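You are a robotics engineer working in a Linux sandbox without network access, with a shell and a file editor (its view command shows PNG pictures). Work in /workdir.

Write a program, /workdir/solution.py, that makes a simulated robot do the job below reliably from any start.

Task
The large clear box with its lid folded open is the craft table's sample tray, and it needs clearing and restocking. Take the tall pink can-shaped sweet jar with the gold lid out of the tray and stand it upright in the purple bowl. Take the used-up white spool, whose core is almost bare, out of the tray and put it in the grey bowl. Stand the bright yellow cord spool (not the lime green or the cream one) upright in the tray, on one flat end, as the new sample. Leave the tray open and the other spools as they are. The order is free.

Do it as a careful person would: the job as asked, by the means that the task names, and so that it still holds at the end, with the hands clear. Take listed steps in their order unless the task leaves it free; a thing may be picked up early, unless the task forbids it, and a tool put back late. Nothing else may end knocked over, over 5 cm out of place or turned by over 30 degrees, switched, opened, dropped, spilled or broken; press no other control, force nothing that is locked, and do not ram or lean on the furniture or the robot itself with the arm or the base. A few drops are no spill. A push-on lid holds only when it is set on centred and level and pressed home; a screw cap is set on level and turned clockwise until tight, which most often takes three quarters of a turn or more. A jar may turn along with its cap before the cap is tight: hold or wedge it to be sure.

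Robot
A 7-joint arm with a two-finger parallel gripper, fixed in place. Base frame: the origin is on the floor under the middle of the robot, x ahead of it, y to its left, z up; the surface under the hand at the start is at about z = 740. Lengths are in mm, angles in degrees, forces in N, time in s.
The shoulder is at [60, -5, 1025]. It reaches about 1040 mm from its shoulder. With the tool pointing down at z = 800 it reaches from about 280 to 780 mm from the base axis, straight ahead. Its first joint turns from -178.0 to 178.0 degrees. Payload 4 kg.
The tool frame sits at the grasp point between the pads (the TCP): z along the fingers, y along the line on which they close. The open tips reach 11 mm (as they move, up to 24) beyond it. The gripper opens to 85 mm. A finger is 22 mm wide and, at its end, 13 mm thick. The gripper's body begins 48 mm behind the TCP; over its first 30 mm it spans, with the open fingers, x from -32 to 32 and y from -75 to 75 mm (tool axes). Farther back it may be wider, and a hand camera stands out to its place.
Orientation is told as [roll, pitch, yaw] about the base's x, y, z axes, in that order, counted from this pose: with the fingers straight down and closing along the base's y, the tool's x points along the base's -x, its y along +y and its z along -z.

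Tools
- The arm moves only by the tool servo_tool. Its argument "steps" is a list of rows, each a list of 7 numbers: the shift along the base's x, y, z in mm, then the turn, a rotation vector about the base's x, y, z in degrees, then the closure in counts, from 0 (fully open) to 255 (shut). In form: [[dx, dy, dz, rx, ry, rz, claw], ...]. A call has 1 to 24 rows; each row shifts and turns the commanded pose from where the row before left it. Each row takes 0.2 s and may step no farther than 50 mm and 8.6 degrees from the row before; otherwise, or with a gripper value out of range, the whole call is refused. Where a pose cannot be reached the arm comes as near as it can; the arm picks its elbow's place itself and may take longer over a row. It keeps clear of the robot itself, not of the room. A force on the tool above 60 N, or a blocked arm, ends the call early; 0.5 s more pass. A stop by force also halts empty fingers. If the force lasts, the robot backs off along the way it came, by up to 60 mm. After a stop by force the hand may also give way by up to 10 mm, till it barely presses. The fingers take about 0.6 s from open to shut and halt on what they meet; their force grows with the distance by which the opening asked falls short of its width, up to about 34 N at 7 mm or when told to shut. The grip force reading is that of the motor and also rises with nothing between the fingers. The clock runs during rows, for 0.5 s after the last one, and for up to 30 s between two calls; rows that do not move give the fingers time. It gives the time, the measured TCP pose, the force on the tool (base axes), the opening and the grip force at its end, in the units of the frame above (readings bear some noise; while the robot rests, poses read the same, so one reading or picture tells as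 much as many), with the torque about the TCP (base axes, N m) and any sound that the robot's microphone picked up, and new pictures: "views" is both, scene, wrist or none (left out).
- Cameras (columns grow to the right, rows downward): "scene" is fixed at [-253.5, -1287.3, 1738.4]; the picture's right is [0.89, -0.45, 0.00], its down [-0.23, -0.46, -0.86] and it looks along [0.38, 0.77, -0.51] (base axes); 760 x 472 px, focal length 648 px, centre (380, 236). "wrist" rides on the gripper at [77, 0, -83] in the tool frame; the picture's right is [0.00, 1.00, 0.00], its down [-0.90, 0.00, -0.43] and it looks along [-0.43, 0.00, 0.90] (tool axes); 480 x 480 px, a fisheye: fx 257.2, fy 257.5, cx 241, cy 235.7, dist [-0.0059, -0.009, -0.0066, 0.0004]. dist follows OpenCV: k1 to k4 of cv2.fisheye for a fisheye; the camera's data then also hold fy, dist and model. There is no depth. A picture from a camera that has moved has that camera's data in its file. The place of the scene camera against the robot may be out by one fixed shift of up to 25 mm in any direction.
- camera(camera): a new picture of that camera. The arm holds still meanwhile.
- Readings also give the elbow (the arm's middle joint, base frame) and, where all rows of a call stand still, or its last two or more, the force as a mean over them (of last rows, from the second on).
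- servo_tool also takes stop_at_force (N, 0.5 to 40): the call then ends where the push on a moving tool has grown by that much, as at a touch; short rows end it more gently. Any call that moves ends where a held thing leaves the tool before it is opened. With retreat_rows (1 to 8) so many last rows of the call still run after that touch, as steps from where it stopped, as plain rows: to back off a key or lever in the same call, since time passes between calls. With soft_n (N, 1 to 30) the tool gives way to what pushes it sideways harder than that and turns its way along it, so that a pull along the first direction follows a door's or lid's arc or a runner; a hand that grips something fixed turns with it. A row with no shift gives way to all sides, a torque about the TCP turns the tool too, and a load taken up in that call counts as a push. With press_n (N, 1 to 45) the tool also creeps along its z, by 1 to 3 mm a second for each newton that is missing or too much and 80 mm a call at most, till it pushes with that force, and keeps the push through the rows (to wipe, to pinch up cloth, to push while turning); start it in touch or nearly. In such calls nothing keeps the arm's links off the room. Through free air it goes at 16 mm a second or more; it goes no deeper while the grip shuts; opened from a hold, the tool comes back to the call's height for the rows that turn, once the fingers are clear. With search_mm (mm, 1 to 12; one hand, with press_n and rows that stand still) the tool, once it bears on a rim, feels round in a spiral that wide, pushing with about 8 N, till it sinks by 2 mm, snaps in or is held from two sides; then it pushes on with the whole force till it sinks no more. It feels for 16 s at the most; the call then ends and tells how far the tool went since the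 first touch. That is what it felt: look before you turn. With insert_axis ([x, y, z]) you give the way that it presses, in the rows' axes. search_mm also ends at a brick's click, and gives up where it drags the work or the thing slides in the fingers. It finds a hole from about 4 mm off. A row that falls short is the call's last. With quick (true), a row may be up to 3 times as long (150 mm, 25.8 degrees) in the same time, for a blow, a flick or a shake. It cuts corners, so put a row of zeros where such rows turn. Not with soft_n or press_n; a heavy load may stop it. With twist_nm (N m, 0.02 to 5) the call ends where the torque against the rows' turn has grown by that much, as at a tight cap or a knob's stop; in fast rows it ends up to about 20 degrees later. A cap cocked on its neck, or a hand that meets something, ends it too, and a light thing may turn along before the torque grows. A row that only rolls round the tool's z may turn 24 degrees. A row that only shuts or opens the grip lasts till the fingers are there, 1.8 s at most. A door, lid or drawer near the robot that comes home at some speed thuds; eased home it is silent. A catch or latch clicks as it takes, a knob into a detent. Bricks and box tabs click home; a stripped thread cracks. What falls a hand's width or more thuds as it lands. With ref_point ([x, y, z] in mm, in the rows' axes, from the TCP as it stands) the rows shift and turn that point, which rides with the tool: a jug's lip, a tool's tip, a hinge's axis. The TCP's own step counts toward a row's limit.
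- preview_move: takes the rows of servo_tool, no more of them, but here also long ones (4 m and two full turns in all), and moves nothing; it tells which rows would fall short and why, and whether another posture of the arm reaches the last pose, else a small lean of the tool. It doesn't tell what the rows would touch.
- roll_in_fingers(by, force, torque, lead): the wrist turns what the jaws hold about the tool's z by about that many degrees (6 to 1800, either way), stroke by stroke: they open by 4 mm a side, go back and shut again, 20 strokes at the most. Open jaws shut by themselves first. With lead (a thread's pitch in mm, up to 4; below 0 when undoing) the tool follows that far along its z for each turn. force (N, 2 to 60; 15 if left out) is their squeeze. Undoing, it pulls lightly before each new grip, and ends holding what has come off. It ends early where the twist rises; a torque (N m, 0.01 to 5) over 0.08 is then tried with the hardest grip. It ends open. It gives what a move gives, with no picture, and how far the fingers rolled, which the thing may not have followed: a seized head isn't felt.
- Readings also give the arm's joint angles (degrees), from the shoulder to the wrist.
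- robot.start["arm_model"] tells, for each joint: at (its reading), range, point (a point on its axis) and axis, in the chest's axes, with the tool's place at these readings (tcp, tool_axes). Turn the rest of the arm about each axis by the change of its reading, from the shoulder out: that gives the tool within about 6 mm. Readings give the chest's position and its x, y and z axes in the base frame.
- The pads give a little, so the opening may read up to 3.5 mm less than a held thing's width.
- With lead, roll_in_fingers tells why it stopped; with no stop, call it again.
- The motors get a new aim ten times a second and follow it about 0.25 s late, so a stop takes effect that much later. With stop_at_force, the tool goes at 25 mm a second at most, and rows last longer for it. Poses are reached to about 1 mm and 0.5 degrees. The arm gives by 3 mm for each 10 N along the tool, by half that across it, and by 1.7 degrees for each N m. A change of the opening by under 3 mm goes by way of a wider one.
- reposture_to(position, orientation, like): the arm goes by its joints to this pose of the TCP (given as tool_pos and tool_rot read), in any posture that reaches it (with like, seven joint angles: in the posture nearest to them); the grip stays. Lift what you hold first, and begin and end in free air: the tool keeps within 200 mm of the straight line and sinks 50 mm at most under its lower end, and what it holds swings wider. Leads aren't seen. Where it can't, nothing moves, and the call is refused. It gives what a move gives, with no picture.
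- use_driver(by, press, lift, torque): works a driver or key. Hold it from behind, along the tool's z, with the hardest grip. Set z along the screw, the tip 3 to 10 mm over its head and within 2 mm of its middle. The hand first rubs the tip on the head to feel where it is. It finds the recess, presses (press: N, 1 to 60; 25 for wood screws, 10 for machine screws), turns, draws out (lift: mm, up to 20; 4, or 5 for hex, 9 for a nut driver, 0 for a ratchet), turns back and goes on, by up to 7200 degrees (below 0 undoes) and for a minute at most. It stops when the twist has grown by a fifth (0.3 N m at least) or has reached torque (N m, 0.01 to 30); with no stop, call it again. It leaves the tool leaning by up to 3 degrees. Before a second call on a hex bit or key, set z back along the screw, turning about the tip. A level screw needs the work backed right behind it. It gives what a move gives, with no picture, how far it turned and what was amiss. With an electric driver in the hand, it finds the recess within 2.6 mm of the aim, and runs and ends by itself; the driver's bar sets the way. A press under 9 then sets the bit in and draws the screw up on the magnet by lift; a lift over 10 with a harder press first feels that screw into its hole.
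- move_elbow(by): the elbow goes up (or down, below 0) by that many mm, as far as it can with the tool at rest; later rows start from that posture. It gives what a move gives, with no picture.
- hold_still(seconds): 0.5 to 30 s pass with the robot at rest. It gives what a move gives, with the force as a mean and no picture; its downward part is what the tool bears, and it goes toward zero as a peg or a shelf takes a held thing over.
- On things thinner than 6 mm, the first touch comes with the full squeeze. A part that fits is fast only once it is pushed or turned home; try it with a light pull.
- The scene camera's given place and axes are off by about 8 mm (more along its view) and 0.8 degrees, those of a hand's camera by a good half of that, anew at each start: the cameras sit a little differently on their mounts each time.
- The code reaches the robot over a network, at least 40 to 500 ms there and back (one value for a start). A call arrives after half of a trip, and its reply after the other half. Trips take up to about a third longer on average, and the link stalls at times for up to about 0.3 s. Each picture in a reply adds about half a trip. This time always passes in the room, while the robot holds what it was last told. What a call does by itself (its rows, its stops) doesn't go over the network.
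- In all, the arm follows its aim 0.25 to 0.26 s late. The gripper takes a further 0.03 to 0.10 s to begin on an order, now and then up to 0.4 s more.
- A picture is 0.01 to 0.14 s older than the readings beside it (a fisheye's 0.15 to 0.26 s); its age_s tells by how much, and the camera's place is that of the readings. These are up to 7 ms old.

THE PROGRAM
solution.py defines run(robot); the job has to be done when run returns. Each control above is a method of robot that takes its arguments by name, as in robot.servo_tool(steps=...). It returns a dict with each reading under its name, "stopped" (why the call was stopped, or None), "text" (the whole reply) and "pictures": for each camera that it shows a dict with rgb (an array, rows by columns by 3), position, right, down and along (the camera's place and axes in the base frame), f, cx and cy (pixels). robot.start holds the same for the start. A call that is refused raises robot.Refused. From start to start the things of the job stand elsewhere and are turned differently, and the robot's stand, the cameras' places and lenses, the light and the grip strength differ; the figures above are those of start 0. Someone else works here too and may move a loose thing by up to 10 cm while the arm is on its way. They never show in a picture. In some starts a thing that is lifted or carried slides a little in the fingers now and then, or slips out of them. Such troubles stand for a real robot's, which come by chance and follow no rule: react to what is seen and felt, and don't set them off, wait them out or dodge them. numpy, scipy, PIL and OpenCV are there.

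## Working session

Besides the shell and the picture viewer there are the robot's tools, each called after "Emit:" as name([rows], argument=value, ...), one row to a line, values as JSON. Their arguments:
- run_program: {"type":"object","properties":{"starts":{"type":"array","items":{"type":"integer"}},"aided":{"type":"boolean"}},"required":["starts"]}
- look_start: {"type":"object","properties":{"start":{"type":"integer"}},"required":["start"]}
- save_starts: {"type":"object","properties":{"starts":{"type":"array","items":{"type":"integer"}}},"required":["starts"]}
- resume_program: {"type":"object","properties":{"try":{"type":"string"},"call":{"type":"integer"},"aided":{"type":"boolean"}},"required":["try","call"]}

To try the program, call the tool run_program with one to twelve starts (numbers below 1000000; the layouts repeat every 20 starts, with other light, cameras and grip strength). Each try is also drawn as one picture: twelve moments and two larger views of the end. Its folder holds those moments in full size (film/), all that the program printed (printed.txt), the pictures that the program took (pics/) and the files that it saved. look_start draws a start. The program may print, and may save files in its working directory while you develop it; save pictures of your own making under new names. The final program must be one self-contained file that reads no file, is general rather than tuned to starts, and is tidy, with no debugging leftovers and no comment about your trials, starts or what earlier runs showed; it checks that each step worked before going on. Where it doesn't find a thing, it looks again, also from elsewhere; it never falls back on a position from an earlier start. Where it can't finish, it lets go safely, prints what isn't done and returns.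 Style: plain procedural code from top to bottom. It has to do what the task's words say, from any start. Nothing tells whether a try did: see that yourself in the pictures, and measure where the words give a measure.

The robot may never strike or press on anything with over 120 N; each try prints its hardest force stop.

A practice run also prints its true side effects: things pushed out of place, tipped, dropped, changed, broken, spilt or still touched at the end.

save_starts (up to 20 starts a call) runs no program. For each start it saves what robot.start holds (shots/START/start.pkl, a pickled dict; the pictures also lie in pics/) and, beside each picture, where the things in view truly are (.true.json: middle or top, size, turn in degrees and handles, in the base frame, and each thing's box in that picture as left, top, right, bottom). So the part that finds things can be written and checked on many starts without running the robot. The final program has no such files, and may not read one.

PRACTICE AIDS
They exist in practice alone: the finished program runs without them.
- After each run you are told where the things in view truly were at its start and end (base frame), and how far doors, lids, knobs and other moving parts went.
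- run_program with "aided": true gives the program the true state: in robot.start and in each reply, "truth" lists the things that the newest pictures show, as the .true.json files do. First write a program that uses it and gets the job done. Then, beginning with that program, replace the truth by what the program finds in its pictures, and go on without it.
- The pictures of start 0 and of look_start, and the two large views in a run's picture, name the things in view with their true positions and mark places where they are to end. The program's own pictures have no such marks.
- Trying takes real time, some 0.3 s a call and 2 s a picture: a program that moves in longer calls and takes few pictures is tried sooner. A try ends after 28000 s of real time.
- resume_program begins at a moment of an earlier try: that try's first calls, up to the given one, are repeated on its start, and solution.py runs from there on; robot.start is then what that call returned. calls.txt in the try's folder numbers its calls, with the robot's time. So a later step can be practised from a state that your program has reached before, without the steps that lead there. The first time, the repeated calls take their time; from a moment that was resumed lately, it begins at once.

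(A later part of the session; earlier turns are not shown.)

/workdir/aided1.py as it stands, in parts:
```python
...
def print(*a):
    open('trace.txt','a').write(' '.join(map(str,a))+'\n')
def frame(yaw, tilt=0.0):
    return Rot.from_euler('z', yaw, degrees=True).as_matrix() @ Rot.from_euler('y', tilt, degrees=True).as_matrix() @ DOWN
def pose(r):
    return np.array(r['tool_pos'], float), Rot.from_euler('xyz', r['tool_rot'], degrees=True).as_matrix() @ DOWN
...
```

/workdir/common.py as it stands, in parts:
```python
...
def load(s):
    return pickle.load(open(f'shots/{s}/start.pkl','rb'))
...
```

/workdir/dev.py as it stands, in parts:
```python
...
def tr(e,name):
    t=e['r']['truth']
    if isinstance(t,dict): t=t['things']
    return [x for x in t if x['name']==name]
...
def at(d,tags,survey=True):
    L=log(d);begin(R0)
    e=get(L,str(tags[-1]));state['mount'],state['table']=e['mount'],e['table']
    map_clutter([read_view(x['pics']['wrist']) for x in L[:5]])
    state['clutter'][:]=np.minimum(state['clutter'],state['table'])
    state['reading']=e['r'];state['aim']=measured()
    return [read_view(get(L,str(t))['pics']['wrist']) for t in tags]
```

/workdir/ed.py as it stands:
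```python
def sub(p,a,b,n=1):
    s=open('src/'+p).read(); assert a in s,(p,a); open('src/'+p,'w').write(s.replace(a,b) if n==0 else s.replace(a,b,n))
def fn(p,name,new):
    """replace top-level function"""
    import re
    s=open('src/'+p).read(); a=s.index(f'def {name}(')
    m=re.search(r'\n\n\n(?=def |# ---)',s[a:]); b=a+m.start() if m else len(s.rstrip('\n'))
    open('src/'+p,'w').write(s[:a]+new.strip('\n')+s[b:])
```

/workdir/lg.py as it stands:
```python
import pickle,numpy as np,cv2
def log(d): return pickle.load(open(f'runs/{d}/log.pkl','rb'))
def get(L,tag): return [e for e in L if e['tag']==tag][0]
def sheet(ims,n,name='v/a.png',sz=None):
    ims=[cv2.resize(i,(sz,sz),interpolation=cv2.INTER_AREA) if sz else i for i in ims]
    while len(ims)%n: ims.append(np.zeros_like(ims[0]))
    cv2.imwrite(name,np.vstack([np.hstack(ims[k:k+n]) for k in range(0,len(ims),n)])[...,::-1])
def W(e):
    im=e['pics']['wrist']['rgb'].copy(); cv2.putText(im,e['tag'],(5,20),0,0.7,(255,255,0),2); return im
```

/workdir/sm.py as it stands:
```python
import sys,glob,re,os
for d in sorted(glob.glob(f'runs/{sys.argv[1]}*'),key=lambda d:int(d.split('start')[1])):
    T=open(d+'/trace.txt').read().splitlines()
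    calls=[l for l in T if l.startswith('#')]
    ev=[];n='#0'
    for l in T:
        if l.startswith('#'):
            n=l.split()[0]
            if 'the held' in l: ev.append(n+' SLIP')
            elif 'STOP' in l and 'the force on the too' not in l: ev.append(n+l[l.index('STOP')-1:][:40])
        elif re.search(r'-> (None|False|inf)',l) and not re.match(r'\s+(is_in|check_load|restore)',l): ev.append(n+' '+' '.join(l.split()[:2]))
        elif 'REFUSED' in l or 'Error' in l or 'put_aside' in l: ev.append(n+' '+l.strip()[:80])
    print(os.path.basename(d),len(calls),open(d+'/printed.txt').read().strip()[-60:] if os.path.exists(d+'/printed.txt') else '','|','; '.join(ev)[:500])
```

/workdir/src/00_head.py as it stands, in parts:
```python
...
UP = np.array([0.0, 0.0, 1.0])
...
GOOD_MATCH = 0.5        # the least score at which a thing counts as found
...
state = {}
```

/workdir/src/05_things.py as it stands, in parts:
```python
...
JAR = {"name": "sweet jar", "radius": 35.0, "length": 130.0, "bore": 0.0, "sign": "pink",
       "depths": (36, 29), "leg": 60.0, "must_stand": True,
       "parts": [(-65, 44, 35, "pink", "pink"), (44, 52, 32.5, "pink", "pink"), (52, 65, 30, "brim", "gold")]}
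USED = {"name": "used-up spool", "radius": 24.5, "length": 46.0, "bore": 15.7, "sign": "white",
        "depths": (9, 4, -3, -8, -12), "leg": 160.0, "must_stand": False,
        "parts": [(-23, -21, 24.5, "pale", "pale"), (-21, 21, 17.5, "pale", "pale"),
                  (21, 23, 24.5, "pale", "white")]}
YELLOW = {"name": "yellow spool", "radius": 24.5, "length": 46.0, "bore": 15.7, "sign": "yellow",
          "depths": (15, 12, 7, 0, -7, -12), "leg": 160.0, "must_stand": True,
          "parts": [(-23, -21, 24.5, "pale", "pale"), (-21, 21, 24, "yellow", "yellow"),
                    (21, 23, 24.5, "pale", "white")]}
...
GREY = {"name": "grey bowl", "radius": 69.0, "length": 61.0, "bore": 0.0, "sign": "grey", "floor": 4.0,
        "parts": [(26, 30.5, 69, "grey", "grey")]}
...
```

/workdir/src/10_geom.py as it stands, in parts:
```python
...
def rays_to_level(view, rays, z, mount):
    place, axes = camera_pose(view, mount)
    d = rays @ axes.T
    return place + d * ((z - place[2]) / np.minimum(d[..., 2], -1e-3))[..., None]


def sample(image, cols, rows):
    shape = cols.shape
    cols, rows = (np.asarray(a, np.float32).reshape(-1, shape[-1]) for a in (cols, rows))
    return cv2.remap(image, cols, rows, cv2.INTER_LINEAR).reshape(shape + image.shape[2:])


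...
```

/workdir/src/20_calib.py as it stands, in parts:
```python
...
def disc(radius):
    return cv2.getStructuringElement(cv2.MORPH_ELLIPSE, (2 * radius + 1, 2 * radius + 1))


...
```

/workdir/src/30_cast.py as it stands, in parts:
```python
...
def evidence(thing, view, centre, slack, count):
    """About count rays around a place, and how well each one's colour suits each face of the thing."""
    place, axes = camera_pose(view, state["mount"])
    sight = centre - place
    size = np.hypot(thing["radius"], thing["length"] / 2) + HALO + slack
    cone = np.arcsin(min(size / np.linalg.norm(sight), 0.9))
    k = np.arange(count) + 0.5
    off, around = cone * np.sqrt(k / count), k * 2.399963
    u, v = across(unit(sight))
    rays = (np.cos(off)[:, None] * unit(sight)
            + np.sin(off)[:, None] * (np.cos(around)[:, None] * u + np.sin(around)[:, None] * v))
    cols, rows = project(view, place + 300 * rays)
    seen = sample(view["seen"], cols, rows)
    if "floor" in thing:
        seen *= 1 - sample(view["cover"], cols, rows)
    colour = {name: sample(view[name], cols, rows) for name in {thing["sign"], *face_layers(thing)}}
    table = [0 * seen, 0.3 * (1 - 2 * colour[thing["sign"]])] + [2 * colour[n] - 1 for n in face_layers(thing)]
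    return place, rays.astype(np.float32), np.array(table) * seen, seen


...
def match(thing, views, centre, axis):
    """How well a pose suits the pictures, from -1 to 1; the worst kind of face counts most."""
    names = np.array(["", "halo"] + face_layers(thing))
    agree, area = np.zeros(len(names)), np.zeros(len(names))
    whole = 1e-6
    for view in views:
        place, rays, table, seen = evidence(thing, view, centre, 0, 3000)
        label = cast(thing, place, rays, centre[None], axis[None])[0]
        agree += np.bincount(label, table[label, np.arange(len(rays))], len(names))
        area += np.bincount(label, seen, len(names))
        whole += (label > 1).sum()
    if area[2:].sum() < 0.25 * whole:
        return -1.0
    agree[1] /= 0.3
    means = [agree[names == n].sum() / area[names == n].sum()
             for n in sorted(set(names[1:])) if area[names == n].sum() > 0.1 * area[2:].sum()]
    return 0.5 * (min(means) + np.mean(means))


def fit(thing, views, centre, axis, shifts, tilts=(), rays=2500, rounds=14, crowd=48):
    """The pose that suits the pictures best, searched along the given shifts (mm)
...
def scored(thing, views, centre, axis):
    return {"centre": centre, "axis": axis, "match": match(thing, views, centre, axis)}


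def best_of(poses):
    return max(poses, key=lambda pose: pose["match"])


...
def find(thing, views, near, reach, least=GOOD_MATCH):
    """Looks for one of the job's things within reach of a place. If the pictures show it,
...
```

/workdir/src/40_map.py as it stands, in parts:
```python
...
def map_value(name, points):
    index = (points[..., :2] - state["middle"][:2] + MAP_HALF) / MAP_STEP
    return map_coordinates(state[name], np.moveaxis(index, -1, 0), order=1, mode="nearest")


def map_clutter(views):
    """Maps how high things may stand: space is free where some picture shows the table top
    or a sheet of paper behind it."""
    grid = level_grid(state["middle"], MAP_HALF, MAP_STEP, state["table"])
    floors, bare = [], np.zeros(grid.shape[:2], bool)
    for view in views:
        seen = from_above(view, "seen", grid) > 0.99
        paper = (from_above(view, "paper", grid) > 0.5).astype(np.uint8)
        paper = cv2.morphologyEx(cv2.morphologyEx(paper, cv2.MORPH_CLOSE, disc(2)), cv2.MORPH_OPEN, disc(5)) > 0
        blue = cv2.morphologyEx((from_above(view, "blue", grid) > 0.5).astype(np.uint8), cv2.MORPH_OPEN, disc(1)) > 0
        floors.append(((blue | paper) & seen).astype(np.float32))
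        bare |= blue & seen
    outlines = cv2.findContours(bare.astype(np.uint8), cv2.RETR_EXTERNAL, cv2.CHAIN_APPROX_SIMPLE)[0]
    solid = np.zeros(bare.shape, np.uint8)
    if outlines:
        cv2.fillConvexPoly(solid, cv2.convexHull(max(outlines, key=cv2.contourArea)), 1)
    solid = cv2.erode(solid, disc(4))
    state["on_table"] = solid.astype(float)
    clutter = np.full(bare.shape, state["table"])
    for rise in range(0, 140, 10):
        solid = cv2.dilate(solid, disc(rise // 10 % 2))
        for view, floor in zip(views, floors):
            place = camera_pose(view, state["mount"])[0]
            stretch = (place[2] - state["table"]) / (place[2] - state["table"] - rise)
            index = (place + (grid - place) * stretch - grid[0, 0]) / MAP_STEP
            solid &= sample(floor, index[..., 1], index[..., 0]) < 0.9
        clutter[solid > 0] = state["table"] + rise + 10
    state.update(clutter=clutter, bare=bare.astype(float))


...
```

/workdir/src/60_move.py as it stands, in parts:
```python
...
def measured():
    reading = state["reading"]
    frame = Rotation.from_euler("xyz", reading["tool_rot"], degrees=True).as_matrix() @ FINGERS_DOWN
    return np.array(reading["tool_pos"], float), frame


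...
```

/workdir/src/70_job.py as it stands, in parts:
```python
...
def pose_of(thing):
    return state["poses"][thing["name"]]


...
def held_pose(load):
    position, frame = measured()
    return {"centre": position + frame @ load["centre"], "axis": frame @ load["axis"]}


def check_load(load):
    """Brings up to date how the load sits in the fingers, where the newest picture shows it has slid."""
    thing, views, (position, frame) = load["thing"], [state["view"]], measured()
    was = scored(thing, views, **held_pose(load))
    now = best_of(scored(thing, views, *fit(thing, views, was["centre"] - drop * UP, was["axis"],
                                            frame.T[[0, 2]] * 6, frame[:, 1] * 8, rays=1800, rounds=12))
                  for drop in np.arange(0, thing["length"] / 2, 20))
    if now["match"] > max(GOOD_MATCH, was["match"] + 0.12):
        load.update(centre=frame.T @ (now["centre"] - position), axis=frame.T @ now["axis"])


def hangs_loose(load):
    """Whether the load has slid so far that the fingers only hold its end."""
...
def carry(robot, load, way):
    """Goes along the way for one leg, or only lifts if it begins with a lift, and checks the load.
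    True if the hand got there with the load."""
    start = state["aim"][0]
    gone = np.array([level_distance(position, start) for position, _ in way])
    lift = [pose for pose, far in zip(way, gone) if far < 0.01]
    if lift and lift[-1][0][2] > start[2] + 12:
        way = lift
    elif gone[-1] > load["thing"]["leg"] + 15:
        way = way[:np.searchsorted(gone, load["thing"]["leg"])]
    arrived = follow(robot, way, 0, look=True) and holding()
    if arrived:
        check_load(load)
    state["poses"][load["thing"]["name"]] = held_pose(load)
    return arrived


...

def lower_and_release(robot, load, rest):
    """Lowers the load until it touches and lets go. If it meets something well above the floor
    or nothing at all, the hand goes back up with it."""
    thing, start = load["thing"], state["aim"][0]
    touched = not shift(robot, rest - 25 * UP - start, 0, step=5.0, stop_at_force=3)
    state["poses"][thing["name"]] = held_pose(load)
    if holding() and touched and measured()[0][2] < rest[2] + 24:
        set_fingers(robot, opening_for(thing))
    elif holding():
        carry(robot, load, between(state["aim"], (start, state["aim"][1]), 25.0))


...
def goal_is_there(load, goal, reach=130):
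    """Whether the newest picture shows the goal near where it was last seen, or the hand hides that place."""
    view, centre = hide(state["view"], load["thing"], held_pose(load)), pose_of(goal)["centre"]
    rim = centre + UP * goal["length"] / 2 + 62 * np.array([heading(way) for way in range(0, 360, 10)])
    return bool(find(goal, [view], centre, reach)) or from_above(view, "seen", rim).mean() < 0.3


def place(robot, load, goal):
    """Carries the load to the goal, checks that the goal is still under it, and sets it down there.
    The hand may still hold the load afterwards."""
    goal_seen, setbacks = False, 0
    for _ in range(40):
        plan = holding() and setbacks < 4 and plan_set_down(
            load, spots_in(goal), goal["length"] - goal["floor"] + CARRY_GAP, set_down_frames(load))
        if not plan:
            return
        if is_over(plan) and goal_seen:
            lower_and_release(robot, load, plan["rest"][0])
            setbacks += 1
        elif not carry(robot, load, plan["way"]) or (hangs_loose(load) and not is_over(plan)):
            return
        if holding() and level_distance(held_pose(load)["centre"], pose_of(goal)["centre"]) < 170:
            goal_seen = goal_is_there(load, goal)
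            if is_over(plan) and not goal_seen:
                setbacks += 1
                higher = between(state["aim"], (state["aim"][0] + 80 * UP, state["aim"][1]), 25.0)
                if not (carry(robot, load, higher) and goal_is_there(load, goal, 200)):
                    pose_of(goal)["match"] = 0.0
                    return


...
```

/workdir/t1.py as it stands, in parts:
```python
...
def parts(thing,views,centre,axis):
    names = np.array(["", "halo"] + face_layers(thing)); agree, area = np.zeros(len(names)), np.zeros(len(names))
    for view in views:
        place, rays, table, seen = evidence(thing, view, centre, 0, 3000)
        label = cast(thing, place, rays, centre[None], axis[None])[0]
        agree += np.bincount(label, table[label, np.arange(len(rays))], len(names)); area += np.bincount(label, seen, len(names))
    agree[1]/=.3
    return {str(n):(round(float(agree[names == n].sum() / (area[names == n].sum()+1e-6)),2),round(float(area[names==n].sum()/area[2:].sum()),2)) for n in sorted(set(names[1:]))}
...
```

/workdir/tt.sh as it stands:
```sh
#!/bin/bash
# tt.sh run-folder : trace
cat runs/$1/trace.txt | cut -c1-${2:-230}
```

```bash
cd /workdir && python3 sm.py 008; cat > t6.py <<'E'
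from dev import *
from t1 import parts
for d in ('007_start10','007_start3'):
  for t in (2,3,4,5):
    V=at(d,[t]);c=np.array(tr(get(log(d),'4'),'cord spool')[0]['centre'],float);print(t,parts(YELLOW,V,c,UP))
E
python3 t6.py
```

```text
008_start2 140 Not done: the yellow spool is not in the tray as asked. | #29P plan_set_down ->; #29P put_aside ->; #39P find grey; #40P find grey; #41P find grey; #41P plan_set_down ->; #45 put_aside ->; #68P plan_set_down ->; #68P put_aside ->; #77P plan_set_down ->; #77P put_aside ->; #86P plan_set_down ->; #86P put_aside ->; #95P plan_set_down ->; #95P put_aside ->; #102P has_moved yellow; #103 pick yellow; #110P plan_set_down ->; #110P put_aside ->; #119P plan_set_down ->; #119P put_aside ->; #128P plan_set_down ->; #128P put_aside ->; #133P move_into yellow
008_start3 127 Not done: the yellow spool is not in the tray as asked. | #34P find grey; #34P plan_set_down ->; #34P put_aside ->; #45P plan_set_down ->; #45P put_aside ->; #54P plan_set_down ->; #54P put_aside ->; #63P plan_set_down ->; #63P put_aside ->; #72P plan_set_down ->; #72P put_aside ->; #81P plan_set_down ->; #81P put_aside ->; #90P plan_set_down ->; #90P put_aside ->; #99P plan_set_down ->; #99P put_aside ->; #108P plan_set_down ->; #108P put_aside ->; #113P move_into yellow
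008_start10 227 ot done: the used-up spool is not in the grey bowl as asked. | #27P find grey; #28P find grey; #28P plan_set_down ->; #32 put_aside ->; #36P has_moved used-up; #36P pick used-up; #52P has_moved used-up; #52P pick used-up; #56P has_moved used-up; #56P pick used-up; #60P pick used-up; #66 pick used-up; #71P plan_grasp used-up; #71P pick used-up; #73P move_into used-up; #79P plan_set_down ->; #79P put_aside ->; #88P plan_set_down ->; #88P put_aside ->; #97P plan_set_down ->; #97P put_aside ->; #106P plan_set_down ->; #106P put_aside ->; #115P plan_set_down ->;
2 {'bore': (0.25, 0.09), 'halo': (0.18, 0.45), 'pale': (0.5, 0.07), 'white': (0.71, 0.12), 'yellow': (0.95, 0.72)}
3 {'bore': (0.0, 0.0), 'halo': (0.35, 1.16), 'pale': (-0.17, 0.16), 'white': (0.0, 0.0), 'yellow': (0.87, 0.84)}
4 {'bore': (0.41, 0.19), 'halo': (0.59, 0.48), 'pale': (-0.42, 0.06), 'white': (0.63, 0.28), 'yellow': (0.97, 0.48)}
5 {'bore': (0.55, 0.16), 'halo': (0.49, 0.43), 'pale': (-0.43, 0.06), 'white': (0.58, 0.23), 'yellow': (0.99, 0.54)}
2 {'bore': (-0.72, 0.13), 'halo': (0.26, 0.51), 'pale': (0.0, 0.07), 'white': (0.17, 0.18), 'yellow': (0.39, 0.62)}
3 {'bore': (0.0, nan), 'halo': (1.0, inf), 'pale': (0.0, nan), 'white': (0.0, nan), 'yellow': (0.0, nan)}
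4 {'bore': (0.14, 0.2), 'halo': (0.47, 0.48), 'pale': (0.37, 0.06), 'white': (-0.21, 0.28), 'yellow': (0.61, 0.46)}
5 {'bore': (0.67, 0.16), 'halo': (0.66, 0.49), 'pale': (-0.01, 0.06), 'white': (0.72, 0.23), 'yellow': (0.99, 0.55)}/workdir/t1.py:10: RuntimeWarning: invalid value encountered in scalar divide
  return {str(n):(round(float(agree[names == n].sum() / (area[names == n].sum()+1e-6)),2),round(float(area[names==n].sum()/area[2:].sum()),2)) for n in sorted(set(names[1:]))}
/workdir/t1.py:10: RuntimeWarning: divide by zero encountered in scalar divide
  return {str(n):(round(float(agree[names == n].sum() / (area[names == n].sum()+1e-6)),2),round(float(area[names==n].sum()/area[2:].sum()),2)) for n in sorted(set(names[1:]))}
```

```bash
cd /workdir && ./tt.sh 008_start2 160 | sed -n '/^#27P/,/^#46/p;/^#64P/,/^#71/p' | grep -v "is_in"; echo; ./tt.sh 008_start10 160 | sed -n '/^#25P/,/^#37/p' | grep -v is_in
```

```text
#27P  319,16,781 0,0,-90 g65   
  has_moved used-up -> 0.56  
#28  318,16,782 0,0,-90 g49    |used-up 318,17,765 t0
  pick used-up grey -> {[0,0,15] [-0.0,-0.0,-1.0]}  
  plan_set_down  -> {([269,-228,785],rpy[0, 0, -90])}  
#29P  318,17,843 0,0,-90 g49    |used-up 317,18,829 t1
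  check_load  -> None {[15,0,-21] [-0.69,-0.0,-0.72]} 
  hangs_loose  -> True  
  free_spots used-up -> ([418,-119,742],[348,241,742],[488,-119,742],[448,-189,742])  
  plan_set_down  -> None  
  put_aside  -> None  [6s]
#30  319,17,780 0,0,-90 g49 STOP row 15: the force on the tool   |used-up 318,18,765 t1
#31  319,17,780 0,0,-90 g63   
#32  316,-17,924 0,0,-125 g63   
#33P  313,-59,936 0,0,-173 g85   
#34P  290,118,937 0,0,-173 g85   
  find used-up -> {[317,18,766] UP 0.89}  
  find tray -> {0.00 2.19 [319,60,760]}  
  plan_grasp used-up -> {([317,18,780],rpy[0, 0, -90]) UP}  
#35P  317,19,828 0,0,-90 g65   
  has_moved used-up -> 1.76  
#36P  318,18,780 0,0,-90 g65   
  has_moved used-up -> 0.79  
#37  319,18,780 0,0,-90 g48   
  pick used-up grey -> {[-1,0,14] [0.01,0.0,-1.0]}  
  plan_set_down  -> {([269,-226,784],rpy[0, 0, -90])}  
#38P  319,17,842 0,0,-90 g48    |used-up 319,17,826 t0
  check_load  -> None {[-1,0,14] [0.01,0.0,-1.0]} 
#39P  291,-118,864 0,0,-90 g48    |used-up 291,-118,848 t0
  find grey -> None  
#40P  270,-225,864 0,0,-90 g48    |used-up 270,-225,849 t0
  find grey -> None  
#41P  269,-225,947 0,0,-90 g48    |used-up 269,-225,931 t0
  find grey -> None  
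  free_spots used-up -> ([349,-386,742],[429,-306,742],[429,-146,742],[449,-226,742])  
  plan_set_down  -> None  
  plan_set_down  -> {([349,-385,780],rpy[0, 0, -90])}  
#42P  336,-356,840 0,0,-90 g48    |used-up 336,-356,824 t0
  check_load  -> None {[8,0,-6] [-0.75,0.0,-0.67]} 
  plan_set_down  -> {([349,-394,770],rpy[0, 0, -90])}  
#43P  350,-394,794 0,0,-90 g48    |used-up 350,-394,779 t0
  check_load  -> None {[9,0,4] [-0.89,0.0,-0.46]} 
  plan_set_down  -> {([349,-396,779],rpy[0, 0, -90])}  
#44  349,-395,778 0,0,-90 g48 STOP row 5: the force on the tool    |used-up 349,-395,763 t0
#45  349,-395,778 0,0,-90 g65   
  put_aside  -> None  
#46  274,-338,856 0,0,-156 g65   
#64P  701,222,938 0,36,-168 g85   
  find yellow -> {[880,165,810] UP 0.88}  
  find_neighbours  -> [[930,123,810],[933,188,810],[979,215,810]]  
  plan_grasp yellow -> {([880,165,821],rpy[0, 30, 180]) UP}  
#65P  881,166,876 0,30,-180 g66   
  has_moved yellow -> 0.80  
#66P  880,166,821 0,30,-180 g66   
  has_moved yellow -> 0.66  
#67  881,166,821 0,30,-180 g49   
  pick yellow tray -> {[-6,0,10] [0.5,-0.0,-0.86]}  
  plan_set_down  -> {([318,60,779],rpy[0, 30, -20])}  
#68P  881,167,848 0,30,-180 g49    |cord 882,167,835 t0
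  check_load  -> None {[-1,0,-15] [0.85,-0.0,-0.52]} 
  plan_set_down  -> None  
  free_spots yellow -> ([723,-114,742],[653,-114,742],[583,-124,742],[733,-44,742])  
  put_aside  -> None  [4s]
#69  881,165,822 0,30,-180 g49 STOP row 8: the force on the tool    |cord 883,166,808 t0
#70  881,165,822 0,30,-180 g63   
#71  818,117,902 0,32,-175 g63   

#25P  320,66,845 0,0,-90 g49    |used-up 320,69,828 t0
  check_load  -> None {[2,0,16] [-0.0,-0.0,-1.0]} 
#26P  386,-60,867 0,0,-90 g49    |used-up 386,-57,850 t0
  find grey -> {[441,-160,772] UP 0.85}  
  plan_set_down  -> {([441,-162,785],rpy[0, 0, -90])}  
#27P  441,-163,869 0,0,-90 g49    |used-up 441,-161,852 t0
  check_load  -> None {[39,0,-24] [-0.62,-0.0,-0.79]} 
  hangs_loose  -> True  
  find grey -> None  
#28P  441,-161,950 0,0,-90 g49    |used-up 442,-159,933 t0
  find grey -> None  
  plan_set_down  -> None  
  free_spots used-up -> ([311,-282,742],[431,-332,742],[571,-72,742],[361,-332,742])  
  plan_set_down  -> {([311,-328,767],rpy[0, -30, -90])}  
#29P  346,-283,834 0,-22,-90 g49    |used-up 346,-287,818 t22
  check_load  -> None {[14,0,4] [-0.91,-0.0,-0.41]} 
  plan_set_down  -> {([311,-294,784],rpy[0, -22, -90])}  
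#30P  311,-293,811 0,-22,-90 g49    |used-up 311,-297,795 t22
#31  311,-295,787 0,-22,-90 g49 STOP row 7: the force on the tool    |used-up 311,-299,770 t21
#32  311,-295,787 0,-22,-90 g65    |used-up 311,-308,763 t0
  put_aside  -> None  
#33  272,-314,864 0,-10,-160 g65   
#34P  233,-333,936 0,0,131 g86   
#35P  368,-213,936 0,0,132 g86   
  find used-up -> {[310,-307,764] UP 0.91}  
  find grey -> {[440,-161,772] UP 0.97}  
  plan_grasp used-up -> {([310,-307,778],rpy[0, 0, 132]) UP}  
#36P  309,-309,824 0,0,132 g65    |used-up 327,-234,763 t0
  has_moved used-up -> inf  
  pick used-up grey -> None  
#37  340,-273,900 0,0,130 g65   
```

```bash
cd /workdir && cat > t7.py <<'E'
from dev import *
o=[]
for d,t in (('008_start2',29),('008_start2',40),('008_start2',68),('008_start10',27),('008_start10',36),('008_start3',34)):
    v=at(d,[t])[0]
    a=(np.dstack([v['white'],v['pale'],v['seen']])*255).astype(np.uint8)
    b=(np.dstack([v['grey'],v['cover'],v['seen']])*255).astype(np.uint8)
    o.append(np.vstack([x[130:430,80:400] for x in (v['rgb'],a,b)]))
sheet(o,6)
E
python3 t7.py
```

```text
(no output)
```

View /workdir/v/a.png

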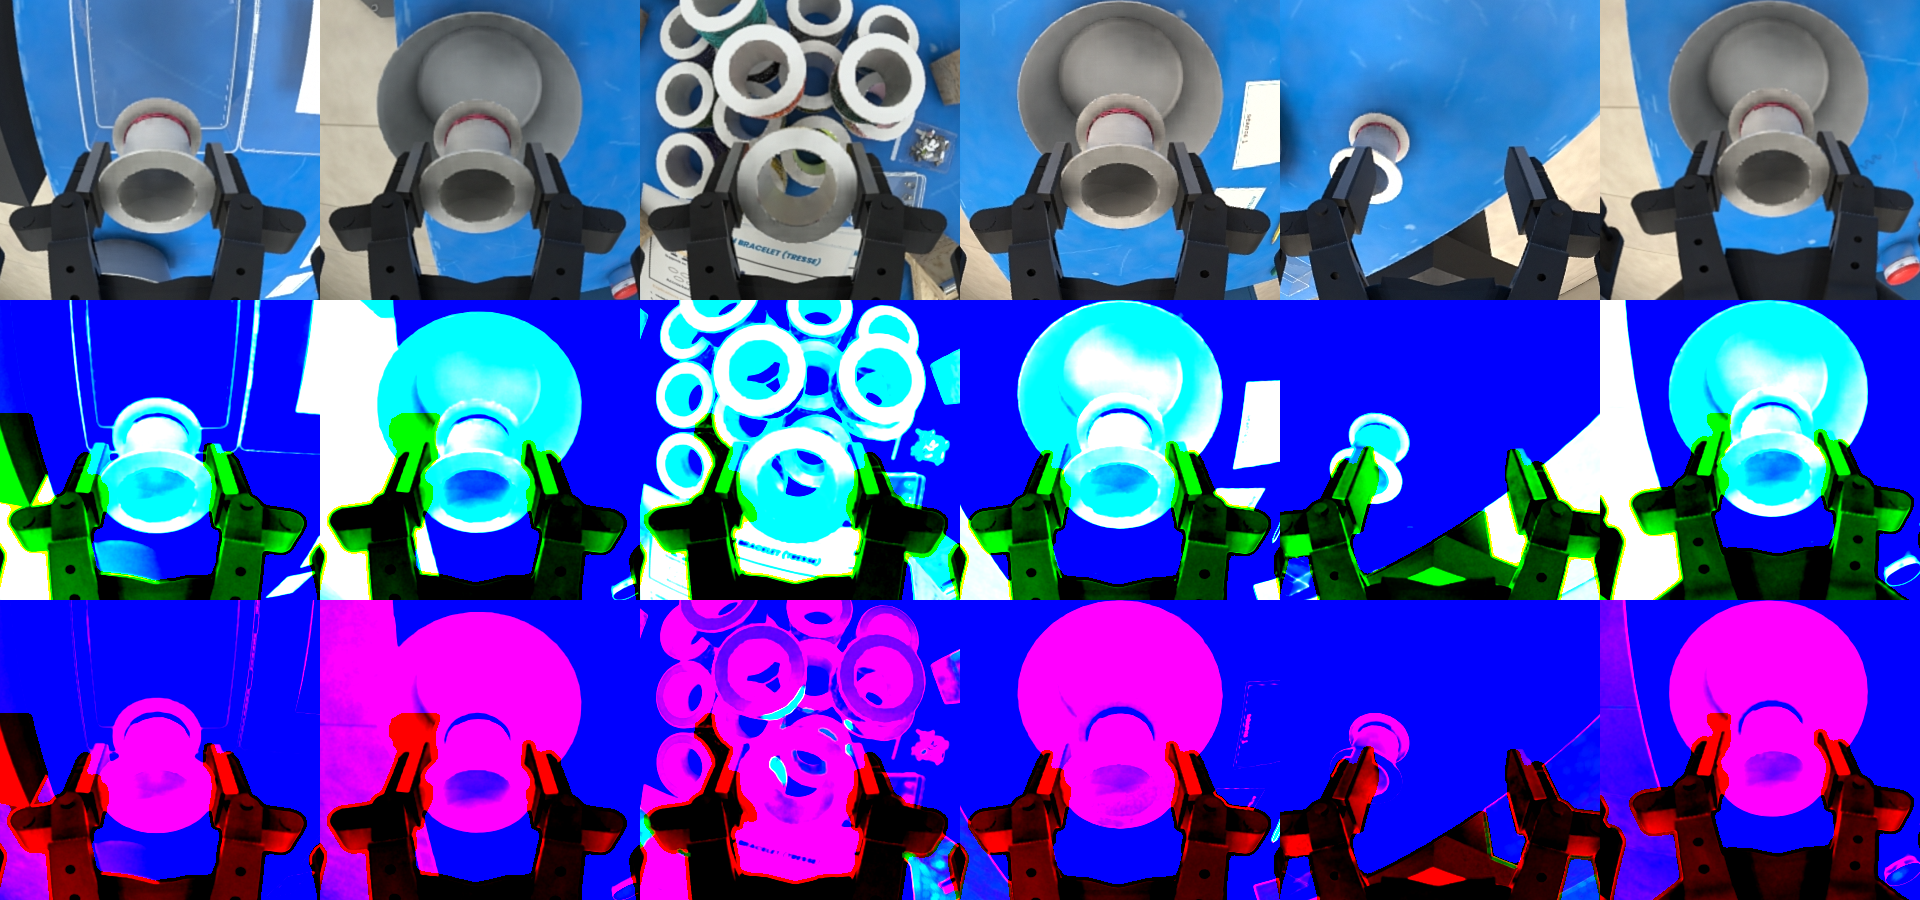

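```bash
cd /workdir && python3 - <<'E'
from ed import *
sub('30_cast.py','''        seen *= 1 - sample(view["cover"], cols, rows)
''','''        behind = rays_to_level(view, rays @ axes, state["table"], state["mount"])
        seen *= (1 - sample(view["cover"], cols, rows)) * map_value("on_table", behind)
''')
sub('30_cast.py','area[2:].sum() < 0.25 * whole','area[2:].sum() < 0.2 * whole')
sub('40_map.py','''    solid = cv2.erode(solid, disc(4))
    state["on_table"] = solid.astype(float)
''','''    state["on_table"] = cv2.erode(solid, disc(1)).astype(float)
    solid = cv2.erode(solid, disc(4))
''')
fn('70_job.py','check_load','''
def check_load(load):
    """Brings up to date how the load sits in the fingers, where the newest picture shows it has slid."""
    thing, views, (position, frame) = load["thing"], [state["view"]], measured()
    was = scored(thing, views, **held_pose(load))
    fits = [scored(thing, views, *fit(thing, views, was["centre"] - drop * UP, was["axis"],
                                      frame.T[[0, 2]] * 5, frame[:, 1] * 6, rays=1800, rounds=12))
            for drop in np.arange(0, thing["length"] / 2, 20)]
    now = best_of([was] + [pose for pose in fits if pose["centre"][2] < was["centre"][2] + 8])
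    if now["match"] > max(GOOD_MATCH, was["match"] + 0.12):
        load.update(centre=frame.T @ (now["centre"] - position), axis=frame.T @ now["axis"])
''')
sub('70_job.py','''    if arrived:
        check_load(load)''','''    # A spool falls out before it has slid by the room kept under it; the jar can hang much lower.
    if arrived and load["thing"] is JAR:
        check_load(load)''')
sub('70_job.py','''def lower_and_release(robot, load, rest):''','''def lower_and_release(robot, load, rest, rim=40.0):''')
sub('70_job.py','measured()[0][2] < rest[2] + 24','measured()[0][2] < rest[2] + rim - 7')
sub('70_job.py','''If it meets something well above the floor
    or nothing at all, the hand goes back up with it."""''','''If it meets something as high above the floor
    as the rim, or nothing at all, the hand goes back up with it."""''')
sub('70_job.py','''            lower_and_release(robot, load, plan["rest"][0])
            setbacks''','''            lower_and_release(robot, load, plan["rest"][0], min(goal["length"] - goal["floor"], 40.0))
            setbacks''')
E
cat > t8.py <<'E'
from dev import *
np.set_printoptions(precision=1,suppress=True)
for d,ts,c,lc in (('008_start2',(39,40,41),[271,-229,770],[0,0,14]),('008_start10',(26,27,28),[441,-161,770],[0,0,14]),('008_start3',(33,34),[331,-315,770],[0,0,14])):
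  for t in ts:
    V=at(d,[t]);state['view']=V[0];load=dict(thing=USED,centre=np.array(lc,float),axis=np.array([0,0,-1.]));o=[]
    for off in ([0,0,0],[40,-60,0],[-20,90,0]):
        state['poses']['grey bowl']=dict(centre=np.array(c,float)+off,axis=UP,match=0)
        o+=[goal_is_there(load,GREY),(pose_of(GREY)['centre']-c)[:2],round(float(pose_of(GREY)['match']),2)]
    print(d,t,*o)
for d,tags in (('007_start2',[2,3,4,5]),('007_start2',[7,8,9,10]),('007_start3',[2,3,4,5])):
    V=at(d,tags);print(d,find(GREY,V,state['middle'],700,0))
E
python3 t8.py;  ./tt.sh 008_start10 160 | sed -n '/^#44/,/^#72/p' | grep -v "is_in\|check_l\|plan_set"
```

```text
008_start2 39 True [-0.1  1.5] 0.93 True [-0.1  1.5] 0.93 True [-0.3  1.4] 0.93
008_start2 40 True [-0.4 -0.2] 0.97 True [-0.7 -0.1] 0.97 True [-0.6 -0.2] 0.97
008_start2 41 True [-1.6  0. ] 0.97 True [-1.4 -0. ] 0.97 True [-1.6 -0.1] 0.97
008_start10 26 True [-0.2  0.4] 0.85 True [-0.1  0.5] 0.85 True [-0.1  0.3] 0.85
008_start10 27 True [ 0.4 -0.8] 0.97 True [ 0.3 -0.9] 0.97 True [ 0.4 -1. ] 0.96
008_start10 28 True [ 0.9 -0.6] 0.96 True [ 0.9 -0.5] 0.96 True [ 1.  -0.5] 0.96
008_start3 33 True [-0.2 -1.7] 0.97 True [-0.2 -1.6] 0.97 True [-0.3 -1.5] 0.97
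008_start3 34 True [-0.4 -1.7] 0.97 True [-0.5 -1.6] 0.98 True [-0.5 -1.6] 0.98
007_start2 {'centre': array([ 270.6, -225.8,  770.5]), 'axis': array([0., 0., 1.]), 'match': np.float64(0.8914787874100663)}
007_start2 {'centre': array([ 269.4, -226.5,  774.7]), 'axis': array([0., 0., 1.]), 'match': np.float64(0.9363656914440294)}
007_start3 {'centre': array([ 329.8, -316. ,  770.5]), 'axis': array([0., 0., 1.]), 'match': np.float64(0.9177269901728187)}
#44  325,-235,777 0,0,162 g48    |used-up 327,-236,763 t0
  pick used-up grey -> {[-1,0,14] [-0.0,-0.0,-1.0]}  
#45P  326,-235,847 0,0,162 g48    |used-up 327,-236,833 t0
  find grey -> {[439,-162,772] UP 0.97}  
#46P  440,-163,865 0,0,162 g48    |used-up 441,-164,851 t0
  find grey -> {[441,-162,772] UP 0.98}  
#47  441,-162,781 0,0,162 g48 STOP row 19: the force on the tool   |used-up 442,-163,767 t0
#48  441,-162,781 0,0,162 g65   
#49  449,-128,878 0,0,160 g65   
#50P  462,-74,937 0,0,157 g85   
#51P  392,-239,938 0,0,157 g85   
  find used-up -> {[436,-161,814] [-0.33,0.15,0.93] 0.61}  [6s]
  find grey -> {[440,-162,772] UP 0.95}  
  plan_grasp used-up -> {([431,-159,827],rpy[0, 0, 155]) [-0.33,0.15,0.93]}  
#52P  432,-160,884 0,0,155 g65   
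  has_moved used-up -> inf  
  pick used-up grey -> None  
#53  448,-106,922 0,0,156 g65   
#54P  458,-73,937 0,0,157 g85   
#55P  387,-239,935 0,0,157 g85   
  find used-up -> {[441,-152,823] [0.18,-0.98,0.03] 0.70}  [8s]
  find grey -> {[440,-161,772] UP 0.92}  
  plan_grasp used-up -> {([441,-152,823],rpy[0, 0, 100]) [0.18,-0.98,0.03]}  
#56P  441,-153,887 0,0,100 g65   
  has_moved used-up -> inf  
  pick used-up grey -> None  
#57  452,-106,913 0,0,130 g65   
#58P  460,-63,937 0,0,158 g85   
#59P  394,-231,936 0,0,158 g85   
  find used-up -> {[453,-163,859] [-0.86,0.32,0.4] 0.61}  [8s]
  find grey -> {[440,-162,772] UP 0.89}  
  plan_grasp used-up -> {([453,-163,859],rpy[0, 0, 159]) [-0.86,0.32,0.4]}  
#60P  454,-163,930 0,0,160 g65   
  has_moved used-up -> 15.63  
  pick used-up grey -> None  
#61  476,-94,937 0,2,158 g65   
#62P  478,-80,937 0,2,157 g85   
#63P  408,-246,936 0,2,157 g85   
  find used-up -> {[428,-152,837] [-0.74,0.23,0.63] 0.76}  [8s]
  find grey -> {[440,-161,772] UP 0.89}  
  plan_grasp used-up -> {([428,-152,837],rpy[0, 0, 163]) [-0.74,0.23,0.63]}  
#64P  427,-153,910 0,0,163 g65   
  has_moved used-up -> 5.96  
#65P  424,-157,837 0,0,163 g65   
  has_moved used-up -> 27.05  
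#66  424,-157,910 0,0,163 g65   
  pick used-up grey -> None  
#67  412,-198,926 0,0,160 g65   
#68P  400,-239,938 0,0,158 g85   
#69P  469,-74,936 0,0,158 g85   
  find used-up -> {[440,69,806] [-0.93,0.37,0.04] 0.66}  [8s]
#70P  441,-23,937 0,0,-170 g85   
#71P  408,154,936 0,0,-170 g85   
  find used-up -> {[435,106,792] [0.24,0.96,0.17] 0.71}  [7s]
  find tray -> {0.00 2.16 [320,109,760]}  
  plan_grasp used-up -> None  
  pick used-up grey -> None  
#72P  396,188,935 0,0,-164 g85   
```

```bash
cd /workdir && ls && wc -l src/*.py && cat build.sh && cat src/00_head.py src/05_things.py src/10_geom.py
```

```text
aided1.py
build.sh
common.py
debug_tail.py
dev.py
ed.py
lg.py
lib0.py
pics
runs
shots
sm.py
solution.py
src
start0
t1.py
t2.py
t3.py
t4.py
t5.py
t6.py
t7.py
t8.py
t_cal.py
t_col.py
t_fit.py
t_map.py
t_pap.py
t_tray.py
tr.py
tt.sh
v
   27 src/00_head.py
   27 src/05_things.py
  102 src/10_geom.py
   76 src/20_calib.py
   31 src/25_layers.py
  206 src/30_cast.py
   63 src/35_tray.py
  109 src/40_map.py
  193 src/50_plan.py
   99 src/60_move.py
  304 src/70_job.py
 1237 total
#!/bin/bash
# build.sh [final | extra files...]
cd /workdir
python3 - "$@" <<'P'
import sys,glob
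parts=[open(f).read().strip('\n') for f in sorted(glob.glob('src/*.py'))]
s=parts[0]+'\n\n'+'\n\n\n'.join(parts[1:])+'\n'
if sys.argv[1:]!=['final']:
    s+=open('debug_tail.py').read()+''.join(open(f).read() for f in sys.argv[1:])
open('solution.py','w').write(s)
compile(s,'solution.py','exec')
P
"""Clears the sample tray and restocks it.

The hand camera is first calibrated on marks on the table. Each thing is then found by fitting a
model of its shape to the pictures, gripped where the hand has most room, carried low, set down by
touch and looked at again. A thing that was moved or has slipped is found anew and, if it fell
over, stood up again. Lengths are in mm, angles in degrees.
"""
import itertools

import cv2
import numpy as np
from scipy.ndimage import distance_transform_edt, map_coordinates
from scipy.optimize import least_squares
from scipy.spatial.transform import Rotation

UP = np.array([0.0, 0.0, 1.0])
FINGERS_DOWN = np.diag([-1.0, 1.0, -1.0])
WIDEST = 85.0           # the gripper's full opening
HALO = 6.0              # the band beside a thing that should not show its colour
GOOD_MATCH = 0.5        # the least score at which a thing counts as found
FAIR_MATCH = 0.3        # the least score, from afar, at which it is worth a closer look
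CARRY_GAP = 26.0        # the room kept under a carried thing
TRAVEL_GAP = 22.0       # the room kept under the empty hand
MAP_HALF, MAP_STEP = 840.0, 6.0

# What is known of the robot and the table; filled in as the job goes on.
state = {}

# Round things as stacks of cylinders about their middle: (from, to, radius, side, ends).
# "side" and "ends" name the colour layers that these faces show; "sign" is the layer searched for.
# "depths" are the distances below the top at which a standing thing may be gripped, the best first;
# "leg" is how far it is carried between two checks.
JAR = {"name": "sweet jar", "radius": 35.0, "length": 130.0, "bore": 0.0, "sign": "pink",
       "depths": (36, 29), "leg": 60.0, "must_stand": True,
       "parts": [(-65, 44, 35, "pink", "pink"), (44, 52, 32.5, "pink", "pink"), (52, 65, 30, "brim", "gold")]}
USED = {"name": "used-up spool", "radius": 24.5, "length": 46.0, "bore": 15.7, "sign": "white",
        "depths": (9, 4, -3, -8, -12), "leg": 160.0, "must_stand": False,
        "parts": [(-23, -21, 24.5, "pale", "pale"), (-21, 21, 17.5, "pale", "pale"),
                  (21, 23, 24.5, "pale", "white")]}
YELLOW = {"name": "yellow spool", "radius": 24.5, "length": 46.0, "bore": 15.7, "sign": "yellow",
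          "depths": (15, 12, 7, 0, -7, -12), "leg": 160.0, "must_stand": True,
          "parts": [(-23, -21, 24.5, "pale", "pale"), (-21, 21, 24, "yellow", "yellow"),
                    (21, 23, 24.5, "pale", "white")]}
PURPLE = {"name": "purple bowl", "radius": 69.0, "length": 51.0, "bore": 0.0, "sign": "purple", "floor": 4.0,
          "parts": [(-25.5, 0, 56, "purple", "purple"), (0, 21, 63, "purple", "purple"),
                    (21, 25.5, 69, "purple", "purple")]}
GREY = {"name": "grey bowl", "radius": 69.0, "length": 61.0, "bore": 0.0, "sign": "grey", "floor": 4.0,
        "parts": [(26, 30.5, 69, "grey", "grey")]}
# The tray in its own axes: x points from its middle to the hinge, beyond which the open lid lies.
TRAY = {"name": "tray", "half": np.array([54.5, 74.0]), "length": 36.0, "floor": 2.0, "lid_rise": 26.0,
        "label_at": 113.0, "label_half": np.array([21.0, 42.0])}
JOBS = ((JAR, PURPLE), (USED, GREY), (YELLOW, TRAY))


# ---------------------------------------------------------------- geometry

def unit(v):
    v = np.asarray(v, float)
    return v / (np.linalg.norm(v, axis=-1, keepdims=True) + 1e-12)


def level_distance(a, b):
    return np.linalg.norm((a - b)[..., :2], axis=-1)


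def heading(degrees):
    a = np.radians(degrees)
    return np.array([np.cos(a), np.sin(a), 0.0])


def bearing(v):
    return np.degrees(np.arctan2(v[1], v[0]))


def wrap(degrees):
    return (degrees + 180.0) % 360.0 - 180.0


def angle_between(a, b):
    return np.degrees(np.arccos(np.clip(unit(a) @ unit(b), -1, 1)))


def turn(axis, degrees):
    return Rotation.from_rotvec(unit(axis) * degrees, degrees=True).as_matrix()


def hand_frame(yaw, tilt=0.0):
    """Tool axes as columns. A positive tilt points the fingers toward the camera's side."""
    return turn(UP, yaw) @ turn([0, 1, 0], tilt) @ FINGERS_DOWN


def across(axis):
    """Two unit vectors square to each axis given."""
    helper = np.where(np.abs(axis[..., 2:]) < 0.7, UP, [1.0, 0.0, 0.0])
    u = unit(np.cross(helper, axis))
    return u, np.cross(axis, u)


def ramp(x, zero, one):
    return np.clip((x - zero) / (one - zero), 0, 1)


# ---------------------------------------------------------------- hand camera

def camera_pose(view, mount):
    """Place and axes (as columns) of the camera, corrected by the mount's six small errors."""
    axes = np.column_stack([view["right"], view["down"], view["along"]])
    fix = Rotation.from_rotvec(mount[3:6], degrees=True).as_matrix()
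    return np.asarray(view["position"]) + axes @ mount[:3], axes @ fix


def lens_angle(view, theta):
    k, t = view["dist"], theta * theta
    return theta * (1 + t * (k[0] + t * (k[1] + t * (k[2] + t * k[3]))))


def project(view, points):
    """Pixel columns and rows of base-frame points."""
    place, axes = camera_pose(view, state["mount"])
    p = (np.asarray(points, np.float32) - place.astype(np.float32)) @ axes.astype(np.float32)
    r = np.hypot(p[..., 0], p[..., 1]) + 1e-6
    scale = lens_angle(view, np.minimum(np.arctan2(r, p[..., 2]), 1.4)) / r
    return view["cx"] + view["f"] * scale * p[..., 0], view["cy"] + view["fy"] * scale * p[..., 1]


def pixel_rays(view, cols, rows):
    """Directions of pixels in the camera's own axes."""
    x, y = (cols - view["cx"]) / view["f"], (rows - view["cy"]) / view["fy"]
    seen = np.hypot(x, y) + 1e-9
    theta = seen.copy()
    for _ in range(8):
        theta += seen - lens_angle(view, theta)
    return np.stack([np.sin(theta) * x / seen, np.sin(theta) * y / seen, np.cos(theta)], -1)


def rays_to_level(view, rays, z, mount):
    place, axes = camera_pose(view, mount)
    d = rays @ axes.T
    return place + d * ((z - place[2]) / np.minimum(d[..., 2], -1e-3))[..., None]


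def sample(image, cols, rows):
    shape = cols.shape
    cols, rows = (np.asarray(a, np.float32).reshape(-1, shape[-1]) for a in (cols, rows))
    return cv2.remap(image, cols, rows, cv2.INTER_LINEAR).reshape(shape + image.shape[2:])


def level_grid(middle, half, step, z):
    """Points of a level square; the first index runs along x, the second along y."""
    ticks = np.arange(-half, half + step / 2, step)
    x, y = np.meshgrid(middle[0] + ticks, middle[1] + ticks, indexing="ij")
    return np.stack([x, y, np.full_like(x, z)], -1)


def from_above(view, layer, grid):
    return sample(view[layer], *project(view, grid))
```

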